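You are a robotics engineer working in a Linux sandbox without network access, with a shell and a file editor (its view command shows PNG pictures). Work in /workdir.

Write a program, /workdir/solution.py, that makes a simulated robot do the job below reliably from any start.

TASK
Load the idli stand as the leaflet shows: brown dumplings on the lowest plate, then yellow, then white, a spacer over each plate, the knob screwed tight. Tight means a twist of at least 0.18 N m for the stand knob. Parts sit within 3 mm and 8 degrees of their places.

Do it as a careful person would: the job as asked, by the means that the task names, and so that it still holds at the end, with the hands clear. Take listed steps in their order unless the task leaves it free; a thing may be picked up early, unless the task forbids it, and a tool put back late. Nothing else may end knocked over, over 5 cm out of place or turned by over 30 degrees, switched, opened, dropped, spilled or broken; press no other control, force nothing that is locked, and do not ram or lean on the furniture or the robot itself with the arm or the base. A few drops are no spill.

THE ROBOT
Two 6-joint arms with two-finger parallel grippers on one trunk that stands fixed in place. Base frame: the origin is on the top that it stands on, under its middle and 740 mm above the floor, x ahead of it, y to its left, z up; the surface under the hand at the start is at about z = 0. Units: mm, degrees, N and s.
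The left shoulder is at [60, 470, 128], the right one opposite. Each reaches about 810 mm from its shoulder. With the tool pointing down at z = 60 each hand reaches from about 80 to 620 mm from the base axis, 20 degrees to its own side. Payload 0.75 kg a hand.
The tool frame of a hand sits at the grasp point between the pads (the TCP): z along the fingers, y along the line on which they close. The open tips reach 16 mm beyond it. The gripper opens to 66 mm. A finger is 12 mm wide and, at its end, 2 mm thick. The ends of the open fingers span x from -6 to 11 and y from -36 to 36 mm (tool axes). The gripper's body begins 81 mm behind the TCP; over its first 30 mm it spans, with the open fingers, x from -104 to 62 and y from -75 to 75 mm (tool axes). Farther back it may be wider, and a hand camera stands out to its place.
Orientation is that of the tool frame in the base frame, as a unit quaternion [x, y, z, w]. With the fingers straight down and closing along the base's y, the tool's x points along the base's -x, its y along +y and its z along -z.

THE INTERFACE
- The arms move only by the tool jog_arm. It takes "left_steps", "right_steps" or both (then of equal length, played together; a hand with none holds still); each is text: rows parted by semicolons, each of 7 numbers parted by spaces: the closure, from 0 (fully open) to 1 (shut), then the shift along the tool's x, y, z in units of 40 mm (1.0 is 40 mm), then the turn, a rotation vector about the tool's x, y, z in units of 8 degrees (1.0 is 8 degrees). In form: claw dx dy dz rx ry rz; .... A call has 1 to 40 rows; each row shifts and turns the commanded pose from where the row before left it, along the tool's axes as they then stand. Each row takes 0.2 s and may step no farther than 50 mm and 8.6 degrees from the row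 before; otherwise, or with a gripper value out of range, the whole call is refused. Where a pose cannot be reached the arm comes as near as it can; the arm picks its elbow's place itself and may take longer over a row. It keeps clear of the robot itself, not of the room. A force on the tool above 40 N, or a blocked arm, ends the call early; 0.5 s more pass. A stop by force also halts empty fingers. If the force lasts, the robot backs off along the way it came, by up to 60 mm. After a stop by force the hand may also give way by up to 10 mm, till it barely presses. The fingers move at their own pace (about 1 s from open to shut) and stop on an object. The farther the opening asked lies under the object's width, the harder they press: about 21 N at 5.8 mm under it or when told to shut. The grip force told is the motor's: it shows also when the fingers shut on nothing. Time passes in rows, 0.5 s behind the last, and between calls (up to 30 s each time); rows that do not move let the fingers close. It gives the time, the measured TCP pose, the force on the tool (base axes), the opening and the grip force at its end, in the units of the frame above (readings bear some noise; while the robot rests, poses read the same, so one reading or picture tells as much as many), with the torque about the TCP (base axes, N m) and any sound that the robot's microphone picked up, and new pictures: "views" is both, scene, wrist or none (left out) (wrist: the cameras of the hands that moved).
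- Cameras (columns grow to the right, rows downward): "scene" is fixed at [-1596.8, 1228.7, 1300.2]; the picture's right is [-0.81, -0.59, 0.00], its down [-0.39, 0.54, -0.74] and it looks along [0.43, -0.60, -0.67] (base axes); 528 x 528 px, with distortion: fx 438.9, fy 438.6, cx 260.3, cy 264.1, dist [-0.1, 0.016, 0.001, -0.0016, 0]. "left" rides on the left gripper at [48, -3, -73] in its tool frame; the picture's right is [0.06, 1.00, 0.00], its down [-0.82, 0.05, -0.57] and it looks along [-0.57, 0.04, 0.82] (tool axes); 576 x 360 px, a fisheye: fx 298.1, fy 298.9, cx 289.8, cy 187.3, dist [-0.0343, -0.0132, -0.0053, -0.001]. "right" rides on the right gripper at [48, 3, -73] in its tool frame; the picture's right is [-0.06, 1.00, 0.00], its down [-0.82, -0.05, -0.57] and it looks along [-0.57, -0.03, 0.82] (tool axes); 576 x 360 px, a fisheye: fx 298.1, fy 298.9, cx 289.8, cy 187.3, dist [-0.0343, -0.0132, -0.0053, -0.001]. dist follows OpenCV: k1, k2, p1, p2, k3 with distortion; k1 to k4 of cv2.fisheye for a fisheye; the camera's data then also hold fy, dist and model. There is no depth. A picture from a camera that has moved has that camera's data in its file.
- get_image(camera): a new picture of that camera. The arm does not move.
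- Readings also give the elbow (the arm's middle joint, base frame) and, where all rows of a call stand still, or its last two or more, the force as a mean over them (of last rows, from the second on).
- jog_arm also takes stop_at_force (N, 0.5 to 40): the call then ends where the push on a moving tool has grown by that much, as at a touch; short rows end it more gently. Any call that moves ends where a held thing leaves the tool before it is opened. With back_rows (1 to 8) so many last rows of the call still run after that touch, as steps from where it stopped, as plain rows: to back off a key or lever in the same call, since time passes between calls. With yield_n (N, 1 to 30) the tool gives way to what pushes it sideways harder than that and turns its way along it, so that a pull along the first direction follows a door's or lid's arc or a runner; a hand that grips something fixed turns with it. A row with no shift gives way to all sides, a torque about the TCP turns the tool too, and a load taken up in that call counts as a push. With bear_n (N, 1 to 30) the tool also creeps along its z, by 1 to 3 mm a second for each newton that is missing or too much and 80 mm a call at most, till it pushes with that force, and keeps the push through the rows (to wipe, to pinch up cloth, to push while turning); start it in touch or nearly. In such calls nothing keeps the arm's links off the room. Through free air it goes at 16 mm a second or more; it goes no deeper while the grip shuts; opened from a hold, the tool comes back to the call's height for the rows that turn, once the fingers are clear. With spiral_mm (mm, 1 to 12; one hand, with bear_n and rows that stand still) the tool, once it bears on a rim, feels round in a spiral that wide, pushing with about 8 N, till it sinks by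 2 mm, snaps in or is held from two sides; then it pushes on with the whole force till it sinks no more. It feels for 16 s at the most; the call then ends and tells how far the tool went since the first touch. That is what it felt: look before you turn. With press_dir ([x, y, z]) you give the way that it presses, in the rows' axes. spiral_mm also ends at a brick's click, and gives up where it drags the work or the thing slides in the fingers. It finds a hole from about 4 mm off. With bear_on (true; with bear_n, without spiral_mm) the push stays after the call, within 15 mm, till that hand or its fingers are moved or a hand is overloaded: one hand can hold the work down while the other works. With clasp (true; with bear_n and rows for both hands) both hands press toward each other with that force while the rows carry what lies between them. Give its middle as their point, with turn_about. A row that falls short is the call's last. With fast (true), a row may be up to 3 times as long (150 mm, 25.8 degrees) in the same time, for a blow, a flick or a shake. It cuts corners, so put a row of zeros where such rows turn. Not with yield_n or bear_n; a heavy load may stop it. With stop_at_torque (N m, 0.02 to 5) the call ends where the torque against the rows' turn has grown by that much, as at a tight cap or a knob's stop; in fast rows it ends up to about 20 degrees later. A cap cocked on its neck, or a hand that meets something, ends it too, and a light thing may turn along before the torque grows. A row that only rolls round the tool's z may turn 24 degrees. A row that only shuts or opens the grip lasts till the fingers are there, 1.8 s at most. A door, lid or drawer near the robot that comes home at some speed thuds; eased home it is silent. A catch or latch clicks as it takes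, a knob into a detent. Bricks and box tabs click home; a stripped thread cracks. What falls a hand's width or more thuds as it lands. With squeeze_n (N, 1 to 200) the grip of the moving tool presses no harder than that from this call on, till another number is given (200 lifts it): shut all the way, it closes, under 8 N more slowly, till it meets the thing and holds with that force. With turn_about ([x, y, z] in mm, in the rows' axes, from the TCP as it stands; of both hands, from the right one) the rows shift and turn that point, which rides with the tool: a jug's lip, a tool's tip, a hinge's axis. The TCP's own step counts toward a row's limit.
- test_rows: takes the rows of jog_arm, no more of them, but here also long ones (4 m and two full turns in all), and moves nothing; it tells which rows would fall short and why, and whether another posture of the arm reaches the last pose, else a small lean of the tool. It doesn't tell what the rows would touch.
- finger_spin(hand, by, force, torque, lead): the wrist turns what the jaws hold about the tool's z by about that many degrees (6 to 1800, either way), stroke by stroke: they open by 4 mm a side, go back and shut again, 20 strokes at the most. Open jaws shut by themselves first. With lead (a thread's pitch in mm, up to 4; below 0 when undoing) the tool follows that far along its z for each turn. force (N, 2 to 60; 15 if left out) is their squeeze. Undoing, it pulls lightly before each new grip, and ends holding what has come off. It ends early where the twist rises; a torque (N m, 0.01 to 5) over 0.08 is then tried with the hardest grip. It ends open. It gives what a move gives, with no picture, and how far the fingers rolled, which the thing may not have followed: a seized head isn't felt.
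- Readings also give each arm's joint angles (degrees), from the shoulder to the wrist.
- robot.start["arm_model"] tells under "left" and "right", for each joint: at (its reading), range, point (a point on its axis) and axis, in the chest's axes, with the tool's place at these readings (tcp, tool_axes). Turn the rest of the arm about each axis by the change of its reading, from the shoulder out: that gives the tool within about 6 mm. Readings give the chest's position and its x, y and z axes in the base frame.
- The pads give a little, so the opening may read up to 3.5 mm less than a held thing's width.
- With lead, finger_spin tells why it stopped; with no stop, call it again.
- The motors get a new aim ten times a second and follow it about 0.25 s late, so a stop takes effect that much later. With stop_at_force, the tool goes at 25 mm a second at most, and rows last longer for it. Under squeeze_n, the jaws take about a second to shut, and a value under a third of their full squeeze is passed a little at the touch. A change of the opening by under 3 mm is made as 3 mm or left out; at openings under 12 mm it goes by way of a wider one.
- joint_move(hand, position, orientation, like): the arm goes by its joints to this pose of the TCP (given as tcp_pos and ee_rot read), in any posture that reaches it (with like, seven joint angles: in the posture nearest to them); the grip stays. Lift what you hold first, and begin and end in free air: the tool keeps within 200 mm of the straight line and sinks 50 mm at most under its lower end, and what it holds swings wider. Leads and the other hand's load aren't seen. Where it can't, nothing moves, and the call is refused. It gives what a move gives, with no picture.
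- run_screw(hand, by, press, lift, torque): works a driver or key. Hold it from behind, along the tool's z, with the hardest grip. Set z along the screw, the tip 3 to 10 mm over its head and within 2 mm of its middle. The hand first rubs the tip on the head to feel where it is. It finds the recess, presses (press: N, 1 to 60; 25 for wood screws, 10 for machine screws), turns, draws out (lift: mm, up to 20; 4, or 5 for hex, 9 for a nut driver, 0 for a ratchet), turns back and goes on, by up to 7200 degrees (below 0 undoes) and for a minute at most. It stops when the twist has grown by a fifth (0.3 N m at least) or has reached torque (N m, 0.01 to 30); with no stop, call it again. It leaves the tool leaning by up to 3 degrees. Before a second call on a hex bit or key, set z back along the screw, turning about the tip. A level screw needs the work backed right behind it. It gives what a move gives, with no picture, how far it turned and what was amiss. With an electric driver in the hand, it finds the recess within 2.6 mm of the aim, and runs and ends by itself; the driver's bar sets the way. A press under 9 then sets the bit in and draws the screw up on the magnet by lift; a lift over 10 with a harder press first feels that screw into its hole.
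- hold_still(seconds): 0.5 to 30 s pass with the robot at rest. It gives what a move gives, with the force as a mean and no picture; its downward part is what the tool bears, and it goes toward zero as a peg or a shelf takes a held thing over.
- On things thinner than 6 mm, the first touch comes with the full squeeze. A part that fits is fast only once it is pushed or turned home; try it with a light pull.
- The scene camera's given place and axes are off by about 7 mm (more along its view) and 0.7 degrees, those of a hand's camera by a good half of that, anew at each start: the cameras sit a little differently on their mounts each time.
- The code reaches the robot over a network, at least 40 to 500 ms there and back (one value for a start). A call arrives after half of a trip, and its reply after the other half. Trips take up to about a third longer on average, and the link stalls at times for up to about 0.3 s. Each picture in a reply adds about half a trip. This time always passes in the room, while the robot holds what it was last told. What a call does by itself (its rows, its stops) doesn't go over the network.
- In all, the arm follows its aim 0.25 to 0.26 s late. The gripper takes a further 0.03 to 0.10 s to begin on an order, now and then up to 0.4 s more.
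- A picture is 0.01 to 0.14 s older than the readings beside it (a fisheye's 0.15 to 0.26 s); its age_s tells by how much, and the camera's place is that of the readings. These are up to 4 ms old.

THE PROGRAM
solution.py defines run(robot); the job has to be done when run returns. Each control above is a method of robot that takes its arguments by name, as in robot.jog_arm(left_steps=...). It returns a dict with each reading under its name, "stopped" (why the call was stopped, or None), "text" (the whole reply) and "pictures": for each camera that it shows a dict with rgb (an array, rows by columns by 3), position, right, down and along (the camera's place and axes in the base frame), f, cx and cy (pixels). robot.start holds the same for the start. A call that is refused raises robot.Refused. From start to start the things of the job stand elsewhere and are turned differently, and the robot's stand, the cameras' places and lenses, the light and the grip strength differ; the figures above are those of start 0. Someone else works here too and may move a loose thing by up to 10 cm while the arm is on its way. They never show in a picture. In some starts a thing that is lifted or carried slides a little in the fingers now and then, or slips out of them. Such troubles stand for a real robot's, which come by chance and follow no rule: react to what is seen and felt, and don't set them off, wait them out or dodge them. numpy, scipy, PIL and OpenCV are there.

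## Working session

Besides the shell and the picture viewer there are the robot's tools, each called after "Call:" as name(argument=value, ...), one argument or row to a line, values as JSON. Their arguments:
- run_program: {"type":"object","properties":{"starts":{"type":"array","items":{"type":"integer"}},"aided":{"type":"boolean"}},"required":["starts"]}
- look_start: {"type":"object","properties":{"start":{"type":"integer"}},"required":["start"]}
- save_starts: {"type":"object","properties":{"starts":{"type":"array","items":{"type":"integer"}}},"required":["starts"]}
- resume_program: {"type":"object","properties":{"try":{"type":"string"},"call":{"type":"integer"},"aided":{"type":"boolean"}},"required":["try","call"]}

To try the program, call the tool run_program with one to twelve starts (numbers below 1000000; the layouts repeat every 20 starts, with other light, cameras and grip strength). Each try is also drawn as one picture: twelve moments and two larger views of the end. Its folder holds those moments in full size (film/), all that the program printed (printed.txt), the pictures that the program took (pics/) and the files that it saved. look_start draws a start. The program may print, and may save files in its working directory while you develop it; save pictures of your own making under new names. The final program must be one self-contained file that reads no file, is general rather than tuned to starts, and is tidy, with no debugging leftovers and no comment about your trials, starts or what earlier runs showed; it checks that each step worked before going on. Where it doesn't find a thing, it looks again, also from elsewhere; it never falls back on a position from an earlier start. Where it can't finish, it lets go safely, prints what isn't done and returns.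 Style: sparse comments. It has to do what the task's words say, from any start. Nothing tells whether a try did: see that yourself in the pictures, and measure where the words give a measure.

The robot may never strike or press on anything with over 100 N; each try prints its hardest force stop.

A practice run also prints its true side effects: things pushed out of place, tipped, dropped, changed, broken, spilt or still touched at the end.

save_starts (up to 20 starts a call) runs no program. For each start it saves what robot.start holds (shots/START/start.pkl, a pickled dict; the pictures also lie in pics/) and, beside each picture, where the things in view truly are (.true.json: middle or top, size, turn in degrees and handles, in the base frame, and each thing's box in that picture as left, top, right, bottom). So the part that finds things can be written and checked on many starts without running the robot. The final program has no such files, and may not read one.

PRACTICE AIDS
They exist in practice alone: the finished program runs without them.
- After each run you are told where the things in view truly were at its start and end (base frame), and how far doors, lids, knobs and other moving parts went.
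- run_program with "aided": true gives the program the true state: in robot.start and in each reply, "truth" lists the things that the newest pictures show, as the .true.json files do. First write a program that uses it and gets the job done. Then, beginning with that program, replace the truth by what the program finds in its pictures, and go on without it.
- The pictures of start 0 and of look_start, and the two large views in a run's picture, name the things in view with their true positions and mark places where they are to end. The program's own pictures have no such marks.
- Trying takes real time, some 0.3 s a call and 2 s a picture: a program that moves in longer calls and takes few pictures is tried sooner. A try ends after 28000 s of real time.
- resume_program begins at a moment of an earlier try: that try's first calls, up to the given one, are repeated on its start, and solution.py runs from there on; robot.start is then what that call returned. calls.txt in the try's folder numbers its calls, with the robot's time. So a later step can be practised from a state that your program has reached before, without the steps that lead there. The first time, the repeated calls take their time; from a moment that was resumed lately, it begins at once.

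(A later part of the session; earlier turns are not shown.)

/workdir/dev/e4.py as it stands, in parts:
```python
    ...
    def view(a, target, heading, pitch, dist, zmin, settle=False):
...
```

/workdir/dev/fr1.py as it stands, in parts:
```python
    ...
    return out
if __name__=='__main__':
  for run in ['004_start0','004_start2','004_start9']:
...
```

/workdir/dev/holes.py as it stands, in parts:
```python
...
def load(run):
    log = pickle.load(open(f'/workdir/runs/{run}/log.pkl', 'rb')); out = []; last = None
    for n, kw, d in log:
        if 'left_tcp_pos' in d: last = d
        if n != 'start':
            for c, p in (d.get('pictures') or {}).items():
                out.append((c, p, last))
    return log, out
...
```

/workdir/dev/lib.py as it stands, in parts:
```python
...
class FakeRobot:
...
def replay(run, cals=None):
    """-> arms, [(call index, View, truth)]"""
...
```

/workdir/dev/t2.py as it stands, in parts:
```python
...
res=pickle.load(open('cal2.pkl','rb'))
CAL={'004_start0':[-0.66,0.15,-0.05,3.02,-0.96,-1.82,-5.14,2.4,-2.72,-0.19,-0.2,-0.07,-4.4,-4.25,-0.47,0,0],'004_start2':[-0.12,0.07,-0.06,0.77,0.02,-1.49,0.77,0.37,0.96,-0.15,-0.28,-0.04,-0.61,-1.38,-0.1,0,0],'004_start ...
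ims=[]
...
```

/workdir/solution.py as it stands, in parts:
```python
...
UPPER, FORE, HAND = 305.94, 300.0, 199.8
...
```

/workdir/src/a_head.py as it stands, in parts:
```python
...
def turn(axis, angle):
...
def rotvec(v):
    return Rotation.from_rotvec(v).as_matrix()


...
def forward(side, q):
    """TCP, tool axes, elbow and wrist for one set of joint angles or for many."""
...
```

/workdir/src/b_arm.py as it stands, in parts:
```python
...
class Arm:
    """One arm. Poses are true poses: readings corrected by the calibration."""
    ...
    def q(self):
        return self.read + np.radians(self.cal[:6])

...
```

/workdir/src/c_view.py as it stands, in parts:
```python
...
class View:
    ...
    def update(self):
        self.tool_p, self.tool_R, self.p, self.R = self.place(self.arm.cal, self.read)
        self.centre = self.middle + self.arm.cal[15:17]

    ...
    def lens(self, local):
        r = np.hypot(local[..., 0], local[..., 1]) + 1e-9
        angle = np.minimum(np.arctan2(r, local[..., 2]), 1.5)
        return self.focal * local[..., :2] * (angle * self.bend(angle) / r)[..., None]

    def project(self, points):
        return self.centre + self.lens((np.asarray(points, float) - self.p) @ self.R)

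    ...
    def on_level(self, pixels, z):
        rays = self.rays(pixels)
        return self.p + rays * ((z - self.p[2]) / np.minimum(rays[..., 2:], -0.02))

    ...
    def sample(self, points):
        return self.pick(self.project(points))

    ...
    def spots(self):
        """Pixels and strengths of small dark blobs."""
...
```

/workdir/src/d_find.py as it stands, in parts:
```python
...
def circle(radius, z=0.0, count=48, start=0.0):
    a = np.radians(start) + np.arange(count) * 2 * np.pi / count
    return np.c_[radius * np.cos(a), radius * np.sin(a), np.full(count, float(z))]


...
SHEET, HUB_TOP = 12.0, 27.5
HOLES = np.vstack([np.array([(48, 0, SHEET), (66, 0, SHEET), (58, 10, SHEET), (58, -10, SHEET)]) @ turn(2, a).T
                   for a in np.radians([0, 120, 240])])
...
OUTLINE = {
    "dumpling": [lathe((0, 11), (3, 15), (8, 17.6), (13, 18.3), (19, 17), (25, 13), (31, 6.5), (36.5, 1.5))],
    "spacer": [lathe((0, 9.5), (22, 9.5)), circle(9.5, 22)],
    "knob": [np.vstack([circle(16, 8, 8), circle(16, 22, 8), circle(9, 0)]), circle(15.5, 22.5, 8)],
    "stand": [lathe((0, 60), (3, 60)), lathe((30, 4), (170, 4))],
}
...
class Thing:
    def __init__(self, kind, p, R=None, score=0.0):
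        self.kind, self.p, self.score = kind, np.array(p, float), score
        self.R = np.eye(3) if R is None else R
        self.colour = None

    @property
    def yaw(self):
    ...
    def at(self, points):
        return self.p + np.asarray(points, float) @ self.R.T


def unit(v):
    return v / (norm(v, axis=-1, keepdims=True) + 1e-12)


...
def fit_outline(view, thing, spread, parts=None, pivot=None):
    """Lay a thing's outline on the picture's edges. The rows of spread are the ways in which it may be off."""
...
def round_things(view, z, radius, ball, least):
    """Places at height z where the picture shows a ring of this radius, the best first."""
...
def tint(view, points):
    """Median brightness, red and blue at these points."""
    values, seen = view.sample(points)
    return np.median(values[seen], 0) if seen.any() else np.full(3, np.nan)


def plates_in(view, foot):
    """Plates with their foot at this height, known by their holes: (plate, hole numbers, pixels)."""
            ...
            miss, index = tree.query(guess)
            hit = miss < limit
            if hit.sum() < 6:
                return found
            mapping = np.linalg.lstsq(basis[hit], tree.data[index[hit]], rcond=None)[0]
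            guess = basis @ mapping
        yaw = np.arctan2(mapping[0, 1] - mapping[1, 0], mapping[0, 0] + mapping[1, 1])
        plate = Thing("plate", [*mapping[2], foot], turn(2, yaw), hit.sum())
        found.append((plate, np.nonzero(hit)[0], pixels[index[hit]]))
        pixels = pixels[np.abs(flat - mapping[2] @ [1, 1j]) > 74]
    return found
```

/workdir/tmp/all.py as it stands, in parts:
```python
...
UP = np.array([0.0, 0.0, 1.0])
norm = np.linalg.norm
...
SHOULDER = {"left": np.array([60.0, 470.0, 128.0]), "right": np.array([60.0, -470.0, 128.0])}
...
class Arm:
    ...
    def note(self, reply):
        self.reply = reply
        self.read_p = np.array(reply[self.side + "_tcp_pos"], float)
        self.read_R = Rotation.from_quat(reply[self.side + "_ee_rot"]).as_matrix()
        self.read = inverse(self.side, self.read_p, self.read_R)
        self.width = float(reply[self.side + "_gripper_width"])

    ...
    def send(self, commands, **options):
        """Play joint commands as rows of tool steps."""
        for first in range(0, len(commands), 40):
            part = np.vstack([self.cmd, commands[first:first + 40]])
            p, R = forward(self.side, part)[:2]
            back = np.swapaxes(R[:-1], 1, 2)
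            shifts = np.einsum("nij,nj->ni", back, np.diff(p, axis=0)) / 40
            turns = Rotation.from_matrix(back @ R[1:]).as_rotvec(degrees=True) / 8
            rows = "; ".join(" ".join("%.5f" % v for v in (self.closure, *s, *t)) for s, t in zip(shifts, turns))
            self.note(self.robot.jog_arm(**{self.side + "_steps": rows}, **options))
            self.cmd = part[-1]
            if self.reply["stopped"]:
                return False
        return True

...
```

```bash
cd /workdir && python3 - <<'EOF'
s=open('src/d_find.py').read()
s=s.replace('''        found.append((plate, np.nonzero(hit)[0], pixels[index[hit]]))
        pixels = pixels[np.abs(flat - mapping[2] @ [1, 1j]) > 74]
    return found
''','''        inside = np.abs(flat - mapping[2] @ [1, 1j]) < 74
        bore = norm(view.on_level(view.spots[0], foot + HUB_TOP)[:, :2] - plate.p[:2], axis=1).min() < 4
        if hit.sum() + 2 * bore >= 8 and inside.sum() < 50 and abs(tint(view, plate.at(circle(40, SHEET)))[1]) < 0.25:
            found.append((plate, np.nonzero(hit)[0], pixels[index[hit]]))
        pixels = pixels[~inside]
    return found


def patch(view, middle, radius):
    """Points on a disc that faces the camera."""
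    one = unit(np.cross(middle - view.p, [0, 1, 0]))
    other = np.cross(unit(middle - view.p), one)
    a = np.vstack([circle(radius * k / 3, count=6 * k) for k in (1, 2, 3)])
    return middle + a[:, :1] * one + a[:, 1:2] * other


def dumplings_in(view, foot):
    found = []
    for middle, _ in round_things(view, foot + 16, 17.8, True, 0.3):
        inner, seen = view.sample(patch(view, middle, 13))
        if seen.mean() < 0.8 or any(norm(middle[:2] - other.p[:2]) < 33 for other in found):
            continue
        shade = np.median(inner[seen], 0)
        if shade[1] < -0.15 or shade[0] < 3.7 or np.percentile(inner[seen, 1], 10) < shade[1] - 0.2:
            continue
        thing = fit_outline(view, Thing("dumpling", [*middle[:2], foot]), [1.5, 1.5, 0, 0, 0, 0])
        thing.colour = shade
        if thing.score > 0.45:
            found.append(thing)
    return found


def spacers_in(view, foot):
    found = []
    for middle in view.on_level(view.spots[0][view.spots[1] > 0.12], foot + 21):
        ring, seen = view.sample(middle + circle(7.5, 1, 16))
        if (middle - view.p)[2] / norm(middle - view.p) < -0.5 and (seen & (ring[:, 1] > 0.1) & (ring[:, 2] < -0.6)).sum() > 11:
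            thing = fit_outline(view, Thing("spacer", [*middle[:2], foot]), [1, 1, 0, 0, 0, 0])
            if thing.score > 0.4 and all(norm(thing.p - other.p) > 15 for other in found):
                found.append(thing)
    return found


def knobs_in(view, foot):
    found = []
    for middle, _ in round_things(view, foot + 15, 16.5, True, 0.2):
        inner, seen = view.sample(middle + np.vstack([circle(5, 8, 6), circle(11, 8, 12)]))
        around = tint(view, patch(view, middle, 26)[18:])
        shade = np.median(inner, 0)
        if seen.mean() > 0.8 and np.ptp(inner[seen, 0]) < 0.6 and shade[0] < around[0] - 0.1 and abs(shade[1]) < 0.25 and abs(shade[2]) < 0.3:
            found.append(fit_outline(view, Thing("knob", [*middle[:2], foot]), [1.5, 1.5, 0, 0, 0, 12]))
    return [thing for thing in sorted(found, key=lambda thing: -thing.score)[:1] if thing.score > 0.45]


def stands_in(view):
    found = []
    for middle, _ in round_things(view, 2.0, 60.0, False, 0.3)[:4]:
        if abs(tint(view, middle + circle(45))[1]) < 0.25:
            found.append(fit_outline(view, Thing("stand", [*middle[:2], 0]), [2, 2, 0, 0, 0, 0], OUTLINE["stand"][:1]))
    return [thing for thing in sorted(found, key=lambda thing: -thing.score)[:1] if thing.score > 0.45 and thing.seen > 0.6]
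''')
open('src/d_find.py','w').write(s)
EOF
cat > dev/t4.py <<'EOF'
from lib import *
import time
for run in sorted(glob.glob('/workdir/runs/007_*')):
    arms,vs,log=replay(run.split('/')[-1]); 
    allT=[t for _,_,d in log for t in (d.get('truth') or [])]
    for kind,f in (('plate',lambda v:[p[0] for p in plates_in(v,4.)]),('dumpling',lambda v:dumplings_in(v,4.)),('spacer',lambda v:spacers_in(v,4.)),('knob',lambda v:knobs_in(v,4.)),('stand',stands_in)):
        T=np.array([t['centre'] for t in allT if t['name'].endswith(kind)]); good=[];bad=[]; t0=time.time(); cnt=[]
        for k,v in enumerate(vs):
            P=f(v); cnt.append(len(P))
            for p in P:
                d=norm(T[:,:2]-p.p[:2],axis=1).min()
                if d<30: good.append(p.score)
                else: bad.append('v%d:%.2f@%d,%d'%(k,p.score,*p.p[:2]))
        print(run[-7:],kind[:5],'%.2fs'%((time.time()-t0)/16),''.join(map(str,cnt)),'sc %.2f/%.2f'%(min(good),np.median(good)) if good else '',' '.join(bad[:6]),len(bad))
EOF
cd dev && python3 t4.py
```

```text
_start1 plate 0.02s 3222332000000013 sc 6.00/9.00  0
_start1 dumpl 0.15s 3531040413116610947 sc 0.45/0.91 v0:0.50@271,287 v0:0.49@332,251 v0:0.48@352,93 v1:0.51@328,256 v1:0.49@370,-118 v1:0.48@329,-116 49
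_start1 space 0.00s 0000000002201010 sc 0.95/1.04  0
_start1 knob 0.09s 0000000011111100 sc 0.75/0.81 v9:0.46@552,-203 1
_start1 stand 0.06s 0110000111001111 sc 0.65/0.79 v8:0.61@265,125 v12:0.52@152,-389 v13:0.50@295,-228 v15:0.54@277,76 4
start13 plate 0.01s 2202331000000002 sc 6.00/9.00  0
start13 dumpl 0.15s 86820206126669938 sc 0.51/1.01 v0:0.55@225,221 v0:0.48@282,184 v0:0.46@286,253 v0:0.55@494,60 v0:0.47@406,329 v0:0.47@423,249 53
start13 space 0.00s 0100000000200000 sc 0.86/0.89 v1:0.48@732,104 1
start13 knob 0.08s 0000000111111111 sc 0.76/0.81 v7:0.45@574,241 v14:0.51@540,-94 v15:0.48@197,301 3
start13 stand 0.06s 1110111100001111 sc 0.59/0.81 v0:0.45@538,179 v4:0.48@385,295 v5:0.46@525,287 v6:0.45@392,312 v12:0.48@238,-142 v13:0.50@258,-120 7
start15 plate 0.01s 3222232010000012 sc 6.00/8.00  0
start15 dumpl 0.14s 342101151087611767 sc 0.58/0.92 v0:0.45@263,277 v0:0.57@340,518 v0:0.47@491,222 v1:0.51@319,91 v1:0.53@540,110 v1:0.48@539,145 44
start15 space 0.00s 0000000001211000 sc 0.94/0.98  0
start15 knob 0.09s 0100010100111110 sc 0.81/0.83 v1:0.46@259,510 v5:0.46@317,94 v7:0.56@562,-42 v14:0.48@573,-234 4
start15 stand 0.05s 1110000111000011 sc 0.69/0.82 v0:0.48@316,118 v8:0.53@299,102 v15:0.51@294,87 3
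start18 plate 0.01s 3102332000000011 sc 6.00/9.00 v14:7.00@257,117 v15:11.00@259,130 2
start18 dumpl 0.14s 334111151351049735 sc 0.46/0.91 v0:0.49@212,176 v0:0.53@487,15 v0:0.46@229,123 v1:0.46@262,399 v1:0.49@489,202 v1:0.47@486,145 40
start18 space 0.00s 0000000001011000 sc 0.90/0.92  0Traceback (most recent call last):
  File "/workdir/dev/t4.py", line 11, in <module>
    d=norm(T[:,:2]-p.p[:2],axis=1).min()
           ~^^^^^^
IndexError: too many indices for array: array is 1-dimensional, but 2 were indexed
```

```bash
cd /workdir && python3 - <<'EOF'
s=open('src/d_find.py').read()
s=s.replace('''        if thing.score > 0.45:
            found.append(thing)''','''        if thing.score > 0.68:
            found.append(thing)''')
s=s.replace('thing.score > 0.4 and all','thing.score > 0.65 and all')
s=s.replace('[:1] if thing.score > 0.45]','[:1] if thing.score > 0.63]')
s=s.replace('[:1] if thing.score > 0.45 and thing.seen > 0.6]','[:1] if thing.score > 0.63 and thing.seen > 0.6]')
s=s.replace('''        self.colour = None

''','''        self.colour, self.seen = None, 1.0

''',1)
open('src/d_find.py','w').write(s)
EOF
cat > src/e_cal.py <<'EOF'


# ---------------------------------------------------------------- calibration

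# Joint offsets, camera shift and turn on its mount, shift of the arm's base, picture centre.
DOUBT = np.array([0.7, 0.2, 0.2, 2.5, 2.0, 2.5, 3.5, 3.5, 3.5, 0.4, 0.4, 0.4, 3.5, 3.5, 1.5, 1.5, 1.5])


class Calibration:
    """Finds both arms' errors from things that stand still and are seen from several places."""

    def __init__(self, arms):
        self.arms, self.marks, self.sightings = arms, [], []

    def add(self, view, thing, points, pixels, noise, within):
        near = [m for m in self.marks if m.kind == thing.kind and m.present and norm(m.p - thing.p) < within]
        if near:
            mark = min(near, key=lambda m: norm(m.p - thing.p))
        else:
            mark = Thing(thing.kind, thing.p, thing.R)
            mark.present = True
            self.marks.append(mark)
        if thing.kind == "plate":
            points = points @ turn(2, np.radians(120 * np.round((thing.yaw - mark.yaw) / 120))).T
        self.sightings.append((view, mark, np.atleast_2d(points), np.atleast_2d(pixels), noise))

    def forget(self, p, radius):
        for mark in self.marks:
            mark.present &= bool(norm((mark.p - p)[:2]) > radius)

    def solve(self):
        for arm in self.arms:
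            if not any(s[0].arm is arm for s in self.sightings):
                continue
        views = list(dict.fromkeys(s[0] for s in self.sightings))
        sizes = [len(s[2]) for s in self.sightings]
        of_view = np.repeat([views.index(s[0]) for s in self.sightings], sizes)
        of_mark = np.repeat([self.marks.index(s[1]) for s in self.sightings], sizes)
        of_arm = np.array([self.arms.index(v.arm) for v in views])
        points, pixels = (np.vstack([s[k] for s in self.sightings]) for k in (2, 3))
        noise = np.repeat([s[4] for s in self.sightings], sizes)[:, None]
        reads, mount_p, mount_R = (np.array([getattr(v, name) for v in views]) for name in ("read", "mount_p", "mount_R"))
        shoulders = np.array([SHOULDER[v.arm.side] - SHOULDER["left"] for v in views])
        lenses = [(next(v for v in views if v.arm is arm), of_arm[of_view] == k) for k, arm in enumerate(self.arms) if k in of_arm]
        heights = np.array([m.p[2] for m in self.marks])

        def misses(cals, marks):
            cal = cals[of_arm]
            p, R = forward("left", reads + np.radians(cal[:, :6]))[:2]
            p = p + shoulders + cal[:, 12:15] + np.einsum("nij,nj->ni", R, mount_p + cal[:, 6:9])
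            R = R @ rotvec(np.radians(cal[:, 9:12])) @ mount_R
            world = np.c_[marks[:, :2], heights][of_mark] + np.einsum("nij,nj->ni", turn(2, np.radians(marks[:, 2]))[of_mark], points)
            local = np.einsum("ni,nij->nj", world - p[of_view], R[of_view])
            out = cal[of_view, 15:17] - pixels
            for view, own in lenses:
                out[own] += view.middle + view.lens(local[own])
            return out / noise

        cals = np.array([arm.cal for arm in self.arms])
        marks = np.array([[*m.p[:2], m.yaw] for m in self.marks])
        rows = np.arange(len(points))
        for cut in (30, 10, 4, 2.5, 2, 2):
            miss = misses(cals, marks)
            slopes = np.zeros((len(points), 2, cals.size + marks.size))
            for k in range(17):
                slopes[rows, :, 17 * of_arm[of_view] + k] = (misses(cals + 1e-3 * np.eye(17)[k], marks) - miss) * 1e3
            for k in range(3):
                slopes[rows, :, cals.size + 3 * of_mark + k] = (misses(cals, marks + 1e-3 * np.eye(3)[k]) - miss) * 1e3
            weight = (1 + (miss**2).sum(1) / cut**2)**-0.5
            A = (slopes * weight[:, None, None]).reshape(2 * len(points), -1)
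            prior = np.r_[np.tile(DOUBT, len(cals))**-2.0, np.full(marks.size, 1e-5)]
            pull = A.T @ (miss * weight[:, None]).ravel() + prior * np.r_[cals.ravel(), np.zeros(marks.size)]
            self.information = A.T @ A + np.diag(prior)
            step = -np.linalg.solve(self.information, pull)
            cals, marks = cals + step[:cals.size].reshape(cals.shape), marks + step[cals.size:].reshape(marks.shape)
        self.miss = norm(misses(cals, marks), axis=1)
        self.of_mark = of_mark
        for arm, cal in zip(self.arms, cals):
            arm.cal = cal
        for mark, (x, y, yaw) in zip(self.marks, marks):
            mark.p[:2], mark.R = (x, y), turn(2, np.radians(yaw))
        for view in views:
            view.update()

    def study(self, view, within, kinds):
        """Find the things of these kinds in a view and note them."""
        found = []
        if "plate" in kinds:
            for plate, numbers, pixels in plates_in(view, TRAY_FLOOR):
                self.add(view, plate, HOLES[numbers], pixels, 0.35, 2.5 * within)
                found.append(plate)
        for kind, find, height, noise in (("dumpling", dumplings_in, 15, 0.8), ("spacer", spacers_in, 18, 0.4), ("knob", knobs_in, 15, 0.6)):
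            for thing in find(view, TRAY_FLOOR) if kind in kinds else []:
                if thing.seen > 0.85:
                    self.add(view, thing, [0, 0, height], view.project(thing.at([0, 0, height])), noise, within)
                found.append(thing)
        for stand in stands_in(view) if "stand" in kinds else []:
            self.add(view, stand, [0, 0, 2], view.project(stand.at([0, 0, 2])), 0.5, within)
            found.append(stand)
        return found
EOF
cat >> dev/lib.py <<'EOF'
import json
def truth0(start):
    out={}
    for f in glob.glob(f'/workdir/shots/{start%20}/pics/*.true.json'):
        d=json.load(open(f))
        for t in (d if isinstance(d,list) else d.get('things',d)): out[(t['name'],tuple(t['centre']))]=t
    return list(out.values())
EOF
cat > dev/t5.py <<'EOF'
from lib import *
import time
CALS={}
for run in sorted(glob.glob('/workdir/runs/007_*')):
    name=run.split('/')[-1]; arms,vs,log=replay(name); C=Calibration(list(arms.values())); t0=time.time()
    for v in vs:
        v.update()
        C.study(v,27,['plate','stand'] if v.arm.side=='left' else ['plate','stand','dumpling','spacer','knob'])
        if C.sightings: C.solve()
    t1=time.time()-t0
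    C.marks,C.sightings=[],[]
    for v in vs:
        v.update(); v.found=C.study(v,8,['plate','stand'] if v.arm.side=='left' else ['plate','stand','dumpling','spacer','knob'])
    C.solve(); CALS[name]={n:a.cal for n,a in arms.items()}
    sd=np.sqrt(np.diag(np.linalg.inv(C.information)))
    kinds=np.array([m.kind for m in C.marks])[C.of_mark]
    print(name,'%.1fs'%t1,len(C.marks),'miss',' '.join('%s %.2f'%(k,np.sqrt(np.median(C.miss[kinds==k]**2))) for k in set(kinds)))
    for a in C.arms: print('   ',a.cal)
    allT=[t for _,_,d in log for t in (d.get('truth') or [])]+truth0(int(name.split('start')[1]))
    E=[]
    for m in C.marks:
        T=np.array([t['centre'] for t in allT if t['name'].endswith(m.kind)]).reshape(-1,3)
        if len(T): d=m.p[:2]-T[:,:2]; E.append('%s%.0f,%.0f'%(m.kind[:2],*d[norm(d,axis=1).argmin()]))
    print('   ',' '.join(E))
print(sd[:17]);print(sd[17:34])
pickle.dump(CALS,open('cals007.pkl','wb'))
EOF
cd dev && python3 t5.py
```

```text
007_start1 3.7s 19 miss plate 0.88 spacer 0.54 knob 0.75 dumpling 0.60 stand 1.96
    [ 0.41  0.1   0.27 -1.61 -1.3  -0.87  4.96 -5.86  1.94 -0.3  -0.13  0.07  1.52  1.18  3.14  0.5  -0.84]
    [ 0.58  0.02 -0.25 -1.77 -0.75  3.04 -8.42 -4.29  4.31 -0.3  -0.16  0.11 -1.52 -1.18 -0.72  0.11 -0.19]
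    pl4,-0 pl4,-1 pl3,-1 st4,-2 du3,-2 du3,-2 du3,-2 du3,-2 du3,-2 du3,-2 du3,-2 kn3,-2 st-52,161 du3,-2 du3,-2 sp3,-2 sp3,-2 sp3,-1 kn-212,505
007_start13 3.8s 16 miss plate 0.60 spacer 0.34 knob 1.05 dumpling 0.39 stand 1.33
    [ 0.13  0.11 -0.75 -0.45  0.79 -4.13  4.26  2.34 -5.58  0.1   0.64 -0.12  0.44  0.43 -2.53  0.87 -0.83]
    [ 0.16 -0.05 -0.19 -0.24  0.19  1.1   4.75  0.27 -5.37 -0.35 -0.05  0.03 -0.44 -0.42  1.33 -0.19  0.24]
    pl2,-0 pl1,1 pl1,-0 st2,-0 du1,0 du1,-0 du2,0 du1,-0 du1,-1 du0,-1 du1,-1 du1,-0 kn1,-0 sp1,-1 sp0,-1 du0,-0
007_start15 3.5s 18 miss plate 0.42 spacer 0.21 knob 0.94 dumpling 0.25 stand 0.63
    [ 0.52  0.03 -0.26 -1.44  0.27 -0.93 -1.45  2.71  2.7  -0.33 -0.48 -0.06  0.39  0.8  -0.48  0.8   0.12]
    [-0.26  0.03  0.12  0.72 -0.59 -1.75  1.99 -0.92  1.15  0.07 -0.17 -0.03 -0.39 -0.8   0.68  0.17 -0.11]
    pl1,-0 pl1,-0 pl1,-0 st2,-1 du1,0 du2,0 du2,0 du2,0 du2,0 du1,0 du2,-0 du2,0 du2,0 sp1,-0 sp2,0 kn2,-0 sp2,-0 st2,1
007_start18 3.6s 16 miss plate 0.73 spacer 0.98 knob 1.01 dumpling 0.48 stand 1.33
    [ 0.67  0.08 -0.65 -1.41 -0.45 -3.   -0.31 -0.49 -1.33 -0.45 -0.49 -0.04 -0.77  2.77 -1.67  1.68  1.18]
    [-1.18 -0.22 -0.24  4.92 -1.17  0.51  2.13 -4.1   1.61 -0.05 -0.19  0.06  0.77 -2.77  1.41  0.1  -1.29]
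    pl5,3 pl5,3 pl4,2 st6,3 du6,2 du6,3 du6,2 du6,3 du6,3 du6,2 du5,3 du6,3 sp6,3 sp5,3 du7,3
007_start3 3.5s 17 miss plate 0.41 spacer 0.21 knob 1.33 dumpling 0.64 stand 1.00
    [-0.37  0.14 -0.06  0.8   1.52 -3.31  0.88 -2.4   4.91 -0.35 -0.03 -0.06 -0.27  1.45 -0.04  0.25 -0.05]
    [ 0.19  0.37 -0.27 -0.21  1.88  3.95  0.34 -1.74  2.48 -0.02 -0.05  0.11  0.27 -1.45  2.9   0.18 -0.34]
    pl-6,1 pl-7,1 pl-6,1 st-6,0 du-7,-1 du-6,-1 du-6,-2 du-7,-1 du-7,-2 du-7,-2 du-7,-2 kn-8,-0 du-7,-2 du-6,-2 sp-7,-2 sp-7,-1 sp-7,1
007_start5 3.2s 17 miss plate 0.45 spacer 0.47 knob 1.23 dumpling 0.41 stand 0.89
    [ 0.24 -0.01 -0.03 -2.31 -0.41 -1.27 -0.66  4.6   6.58 -0.13 -0.25 -0.12 -0.1   3.44  0.46  0.24 -0.72]
    [-0.3   0.22  0.25 -0.41  1.29 -0.8   0.92 -1.8  -1.66  0.08 -0.07  0.01  0.09 -3.44  1.49  0.3  -0.81]
    pl-1,-0 pl-1,-2 pl0,-0 st-3,-2 du-5,-4 du-6,-4 du-4,-5 du-5,-3 du-5,-3 du-4,-4 du-5,-3 du65,-11 du-4,-5 du-3,-5 sp-5,-6 sp-6,-6
007_start7 3.4s 17 miss plate 0.66 spacer 0.63 knob 0.71 dumpling 0.38 stand 1.30
    [-0.24 -0.18  0.18 -0.59  0.44 -0.76  2.38  3.77 -0.59 -0.05 -0.6  -0.04 -0.33  0.36  1.51 -0.19  0.65]
    [ 0.03 -0.1   0.18 -1.11  1.92 -1.62 -0.02 -1.41  5.05 -0.22 -0.19 -0.02  0.32 -0.36  0.67  0.52 -0.99]
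    pl-3,-2 pl-3,-1 st-5,-3 pl-4,-1 du-8,-2 du-7,-1 du-7,-2 du-8,-1 du-7,-2 du-7,-2 du-7,-1 du-8,-2 sp-7,-3 du-8,-2 sp-7,-3 sp-7,-2 kn-8,-3
007_start8 3.6s 18 miss plate 0.96 spacer 0.50 knob 0.46 dumpling 0.41 stand 0.58
    [ 0.25  0.25 -0.59 -0.57  1.19  1.98 -0.43  1.29  3.56  0.34 -0.14  0.01  0.56 -0.5  -1.2  -0.89 -0.98]
    [ 0.12 -0.19 -0.22  0.46 -1.01  3.15 -0.06  1.63 -3.93 -0.16 -0.15  0.06 -0.56  0.51 -0.81 -0.28 -0.13]
    pl0,-0 pl-0,-1 st1,-3 pl1,0 du4,1 du4,1 du4,1 du4,1 du3,1 du4,1 du4,0 du4,1 du4,1 sp3,1 kn3,1 sp3,1 du73,-10 sp2,2
[0.28 0.08 0.07 0.03 0.06 0.4  0.24 0.39 0.21 0.15 0.11 0.39 3.26 2.55 0.47 0.81 0.64]
[0.28 0.13 0.14 0.06 0.12 0.44 0.54 0.7  0.89 0.23 0.23 0.39 3.25 2.55 0.99 1.24 1.17]
```

```bash
cd /workdir && cat > dev/t6.py <<'EOF'
from lib import *
CALS=pickle.load(open('cals007.pkl','rb'))
out={}
for name in list(CALS)+['004_start0','004_start2','004_start9']:
    arms,vs,log=replay(name,CALS.get(name)); C=Calibration(list(arms.values()))
    if name not in CALS:
        for v in vs[:12]:
            v.update(); C.study(v,27,['plate'])
            if C.sightings: C.solve()
        C.marks,C.sightings=[],[]
    for v in vs:
        v.update(); C.study(v,8,['plate'] if v.arm.side=='left' else [])
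    C.solve()
    S=[(s[0].read,s[0].mount_p,s[0].mount_R,C.marks.index(s[1]),s[2],s[3],s[0].focal,s[0].middle,s[0].dist,s[0].call) for s in C.sightings]
    out[name]=(S,[[*m.p[:2],m.yaw] for m in C.marks],arms['left'].cal)
pickle.dump(out,open('t6.pkl','wb'))
EOF
cat > dev/t7.py <<'EOF'
from lib import *
D=pickle.load(open('t6.pkl','rb'))
EX={'sag':[0,1,2],'f':[3],'tilt':[4,5],'len':[6,7],'k1':[8],'asp':[9],'sag4':[10],'hz':[11]}
SD=np.array([.5,.5,.5,1,.3,.3,2,2,.01,.3,.5,2])
def fit(name,use,show=False):
    S,M,cal=D[name]; M=np.array(M); n=[len(s[4]) for s in S]; rep=lambda k:np.repeat(np.array([s[k] for s in S]),n,0)
    read,mp,mR,mi,calls=rep(0),rep(1),rep(2),rep(3),rep(9); P=np.vstack([s[4] for s in S]); U=np.vstack([s[5] for s in S]); f,c,dist=S[0][6:9]
    tp,tR,el,wr=forward('left',read); sh=SHOULDER['left']; d=np.c_[np.cos(read[:,0]),np.sin(read[:,0]),0*read[:,0]]
    h=lambda a,b:((a-b)*d).sum(1); com=wr+90*tR[...,2]
    t2=(h(el,sh)*.3+h(wr,sh)*.7+h(com,sh)*.6)/600; t3=(h(wr,el)*.5+h(com,el)*.6)/330
    R4=turn(2,read[:,0])@turn(1,read[:,1]+read[:,2])@turn(2,read[:,3]); tq=np.cross(tR[...,2],-UP); t5=(tq*R4[...,1]).sum(1); t4=(tq*R4[...,2]).sum(1)
    idx=sum([EX[u] for u in use],[])
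    def res(x):
        e=np.zeros(12); e[idx]=x[17:17+len(idx)]; m=x[17+len(idx):].reshape(-1,3)
        dq=x[:6]+np.c_[0*t2,e[0]*t2,e[1]*t3,e[10]*t4,e[2]*t5,0*t2]
        p,R,el,wr=forward('left',read+np.radians(dq)); p=p+e[6]*unit(el-sh)+e[7]*unit(wr-el)
        T=rotvec(np.radians([e[4],e[5],0])); p=(p-sh)@T.T+sh; R=T@R
        p=p+x[12:15]+np.einsum('nij,nj->ni',R,mp+x[6:9]); R=R@rotvec(np.radians(x[9:12]))@mR
        W=np.c_[m[:,:2],np.full(len(m),4.)][mi]+np.einsum('nij,nj->ni',turn(2,np.radians(m[:,2]))[mi],P*(1+e[11]/100))
        l=np.einsum('ni,nij->nj',W-p,R); r=np.hypot(l[:,0],l[:,1]); a=np.arctan2(r,l[:,2]); b=a*a
        u=c+x[15:17]+f*(1+np.array([e[3],e[3]+e[9]])/100)*l[:,:2]*(a*(1+b*(dist[0]+e[8]+b*(dist[1]+b*(dist[2]+b*dist[3]))))/r)[:,None]
        return np.r_[(u-U).ravel()/.25,x[:17]/DOUBT,e[idx]/SD[idx]]
    s=least_squares(res,np.r_[cal,np.zeros(len(idx)),M.ravel()],loss='soft_l1',f_scale=2,max_nfev=15)
    r=res(s.x)[:U.size].reshape(-1,2)*.25
    if show: print(name,s.x[:17+len(idx)]); print('      ',' '.join('%d:%.2f'%(k,np.median(norm(r[calls==k],axis=1))) for k in np.unique(calls)[:10]))
    return np.median(norm(r,axis=1))
if __name__=='__main__':
  for use in ([],['sag'],['f'],['tilt'],['len'],['hz'],['sag','sag4'],['sag','f'],['sag','tilt'],['sag','len'],list(EX)):
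    print(np.array([fit(n,use) for n in D]),use)
  for n in D: fit(n,['sag','f'],True)
EOF
cd dev && python3 t6.py && python3 t7.py
```

```text
[0.36 0.2  0.14 0.25 0.15 0.15 0.24 0.44 0.22 0.17 0.24] []
[0.24 0.2  0.12 0.21 0.14 0.13 0.21 0.37 0.22 0.17 0.23] ['sag']
[0.33 0.21 0.14 0.25 0.15 0.15 0.22 0.43 0.21 0.17 0.24] ['f']
[0.22 0.2  0.13 0.17 0.15 0.12 0.22 0.44 0.2  0.17 0.21] ['tilt']
[0.3  0.21 0.13 0.22 0.14 0.12 0.23 0.5  0.21 0.17 0.23] ['len']
[0.31 0.21 0.13 0.23 0.15 0.15 0.22 0.51 0.22 0.17 0.25] ['hz']
[0.24 0.19 0.12 0.21 0.14 0.11 0.22 0.34 0.21 0.17 0.23] ['sag', 'sag4']
[0.23 0.2  0.12 0.2  0.14 0.13 0.21 0.36 0.21 0.17 0.23] ['sag', 'f']
[0.19 0.2  0.11 0.15 0.13 0.12 0.19 0.31 0.2  0.17 0.21] ['sag', 'tilt']
[0.24 0.2  0.12 0.21 0.14 0.12 0.19 0.4  0.21 0.17 0.23] ['sag', 'len']
[0.14 0.15 0.1  0.15 0.12 0.1  0.18 0.21 0.19 0.17 0.22] ['sag', 'f', 'tilt', 'len', 'k1', 'asp', 'sag4', 'hz']
007_start1 [-0.   -0.53  0.99 -1.54 -1.37 -0.79  4.39 -5.66  2.34 -0.3  -0.12 -0.03 -0.    0.    2.52  0.91 -0.6   0.58 -0.56  0.24 -0.24]
       4:0.18 7:0.26 10:0.26 19:0.14 22:0.33 25:0.28 28:0.19
007_start13 [ 0.    0.2  -0.03 -0.43  0.93 -4.33  4.33  2.47 -6.5   0.04  0.56 -0.08 -0.    0.   -3.83  1.2  -0.08 -0.19 -0.94  0.12  0.19]
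       4:0.13 7:0.23 18:0.13 23:0.30 26:0.22 36:0.23
007_start15 [ 0.   -0.05 -0.14 -1.44  0.34 -0.97 -1.17  2.74  1.73 -0.24 -0.51 -0.06 -0.    0.   -1.22  0.41 -0.05  0.01 -0.01 -0.21  0.09]
       4:0.12 7:0.14 10:0.08 15:0.11 26:0.10 29:0.13 39:0.17
007_start18 [ 0.    0.4  -0.26 -1.39 -0.32 -3.22  0.17 -0.18 -2.19 -0.46 -0.42 -0.05 -0.   -0.   -2.21  2.08  0.39 -0.25 -0.59 -0.14  0.1 ]
       4:0.20 7:0.27 12:0.45 16:0.18 21:0.24 30:0.16
007_start3 [ 0.    0.04  0.34  0.82  1.57 -3.37  0.8  -2.3   4.71 -0.55 -0.07 -0.07 -0.    0.   -0.77  1.35  0.44  0.08 -0.5   0.09 -0.01]
       4:0.17 7:0.15 10:0.15 16:0.12 20:0.13 24:0.12 27:0.17
007_start5 [-0.   -0.04  0.19 -2.29 -0.41 -1.37 -0.84  4.48  6.75 -0.23 -0.27 -0.07 -0.    0.    0.28  0.53 -0.24  0.04 -0.3   0.17 -0.02]
       4:0.11 7:0.14 15:0.13 20:0.11 23:0.13 26:0.20
007_start7 [ 0.   -0.6   0.35 -0.55  0.44 -0.92  2.23  3.96 -0.94 -0.17 -0.62 -0.01  0.   -0.    0.35  0.7   0.25  0.31  0.1  -0.17 -0.31]
       4:0.21 7:0.16 10:0.20 14:0.22 20:0.42 23:0.18 26:0.20
007_start8 [ 0.    0.31  2.36 -0.45  1.73  1.77 -1.13  1.71  3.7   0.36 -0.07 -0.1  -0.    0.   -3.76 -0.34 -0.04 -0.08 -3.84  0.79  0.05]
       4:0.26 7:0.59 10:0.69 13:0.29 18:0.45 23:0.27 26:0.56
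004_start0 [ 0.    0.26  0.12  2.83 -1.02 -1.97 -5.07  1.82 -2.1  -0.35 -0.17 -0.05 -0.    0.    0.27  1.61  0.23 -0.11 -0.16  0.02 -0.06]
       3:0.12 5:0.24 7:0.11 9:0.30 11:0.29 13:0.18 15:0.30 17:0.29 19:0.14 21:0.13
004_start2 [-0.    0.13 -0.12  0.76 -0.01 -1.8   0.81  0.23  1.28 -0.15 -0.28  0.14 -0.   -0.    0.06  1.11  0.19 -0.06  0.03 -0.03 -0.02]
       3:0.16 5:0.26 7:0.12 9:0.15 11:0.13 13:0.10 15:0.29 17:0.43 19:0.20 21:0.30
004_start9 [-0.   -0.3   0.18 -0.62  1.04 -2.4   0.72  0.2  -1.46 -0.24 -0.44 -0.19 -0.    0.   -0.08  1.14 -0.18  0.2   0.04  0.04  0.03]
       3:0.22 5:0.15 7:0.33 9:0.16 11:0.24 13:0.17 15:0.34 17:0.41 19:0.14 21:0.15
```

```bash
cd /workdir/dev && python3 - <<'EOF'
s=open('t7.py').read()
s=s.replace("'hz':[11]}","'hz':[11],'gain':list(range(12,18)),'back':list(range(18,24)),'skew':list(range(24,30))}").replace(".5,2])",".5,2]+[.5]*6+[.2]*6+[.3]*6)").replace("np.zeros(12)","np.zeros(30)")
s=s.replace("    idx=sum(","""    log=pickle.load(open(f'/workdir/runs/{name}/log.pkl','rb')); a=Arm(FakeRobot(log[0][2]),'left'); w=np.zeros(6); Wy=[]; last=a.read
    for _,_,d_ in log:
        if 'left_tcp_pos' in d_: a.note(d_); dq=np.degrees(a.read-last); w=np.clip(w+dq/0.2,-1,1); last=a.read
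        Wy.append(w)
    way=np.array(Wy)[calls]
    idx=sum(""")
s=s.replace("e[2]*t5,0*t2]","e[2]*t5,0*t2]+e[12:18]*(read-read.mean(0))+e[18:24]*way")
s=s.replace("p,R,el,wr=forward('left',read+np.radians(dq)); p=p+e[6]*unit(el-sh)+e[7]*unit(wr-el)","""q=read+np.radians(dq); k=np.radians(e[24:30]); R=turn(2,q[:,0])@turn(0,k[0])@turn(1,q[:,1]); el=sh+(UPPER+e[6])*R[...,2]; R=R@turn(0,k[1])@turn(2,k[2])@turn(1,q[:,2]); wr=el+(FORE+e[7])*R[...,2]
        R=R@turn(0,k[3])@turn(2,q[:,3])@turn(0,k[4])@turn(1,q[:,4])@turn(0,k[5])@turn(2,q[:,5]); p=wr+HAND*R[...,2]""")
s=s[:s.index("if __name__")]+"""if __name__=='__main__':
  for use in (['gain'],['back'],['skew'],['tilt','gain'],['tilt','back'],['tilt','len','sag'],['tilt','skew']):
    print(np.array([fit(n,use) for n in D]),use)
  for n in ['007_start1','007_start8','007_start18']: fit(n,['tilt','gain'],True); fit(n,['tilt','len','skew'],True)
"""
open('t7.py','w').write(s)
EOF
python3 t7.py
```

```text
[0.23 0.19 0.12 0.19 0.13 0.1  0.2  0.33 0.2  0.17 0.23] ['gain']
[0.27 0.2  0.11 0.19 0.15 0.12 0.2  0.31 0.21 0.17 0.23] ['back']
[0.29 0.15 0.12 0.17 0.13 0.13 0.16 0.21 0.2  0.18 0.24] ['skew']
[0.17 0.17 0.11 0.15 0.13 0.1  0.19 0.26 0.19 0.17 0.22] ['tilt', 'gain']
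[0.2  0.16 0.11 0.13 0.11 0.11 0.2  0.26 0.2  0.17 0.21] ['tilt', 'back']
[0.16 0.19 0.11 0.14 0.12 0.11 0.17 0.28 0.19 0.17 0.21] ['tilt', 'len', 'sag']
[0.18 0.15 0.12 0.14 0.1  0.1  0.16 0.18 0.18 0.17 0.21] ['tilt', 'skew']
007_start1 [ 0.    0.47  0.48 -1.58 -1.34 -1.07  4.23 -5.67  1.3  -0.39 -0.13  0.03  0.    0.    1.32  1.31 -0.01 -0.24 -0.69  0.    0.6   0.09 -0.14 -0.01  0.01]
       4:0.19 7:0.16 10:0.12 19:0.15 22:0.18 25:0.19 28:0.20
007_start1 [ 0.02  1.27  0.28 -1.79 -1.45 -1.    3.8  -5.59  1.09 -0.38 -0.    0.05  0.    0.    1.61  1.31 -0.29 -0.64 -1.2  -0.67 -0.7   0.14 -0.07 -0.37  0.14  0.03 -0.07]
       4:0.21 7:0.21 10:0.11 19:0.19 22:0.17 25:0.25 28:0.15
007_start8 [ 0.01 -2.22 -0.5  -0.33  2.11  2.04 -1.68  0.9   5.    0.44  0.05 -0.09 -0.   -0.   -4.31 -1.45  0.21  0.85  1.16  0.42  2.04  0.58 -0.39 -0.37  0.05]
       4:0.19 7:0.23 10:0.30 13:0.25 18:0.34 23:0.27 26:0.30
007_start8 [-0.    0.3  -0.9  -0.42  1.48  1.95 -0.49  1.03  4.43 -0.13 -0.19  0.01 -0.    0.   -3.43  1.   -0.86  0.25 -0.35  1.71 -1.6  -0.55 -0.29  0.78 -0.05 -0.05 -0.02]
       4:0.15 7:0.17 10:0.06 13:0.16 18:0.18 23:0.14 26:0.11
007_start18 [ 0.    0.05 -0.42 -1.35 -0.27 -2.95 -0.18 -0.56 -1.16 -0.36 -0.36 -0.06  0.   -0.   -1.27  1.25  0.3  -0.4   0.11  0.16  0.44  0.12 -0.4   0.   -0.1 ]
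       4:0.17 7:0.11 12:0.26 16:0.13 21:0.14 30:0.13
007_start18 [-0.    0.03 -0.62 -1.18 -0.41 -2.98 -0.17 -0.68 -1.12 -0.4  -0.57 -0.06 -0.    0.   -0.91  1.22  1.45 -0.22  0.36  0.29  0.69 -0.02  0.02 -0.18 -0.07  0.07  0.15]
       4:0.12 7:0.12 12:0.30 16:0.14 21:0.13 30:0.14
```

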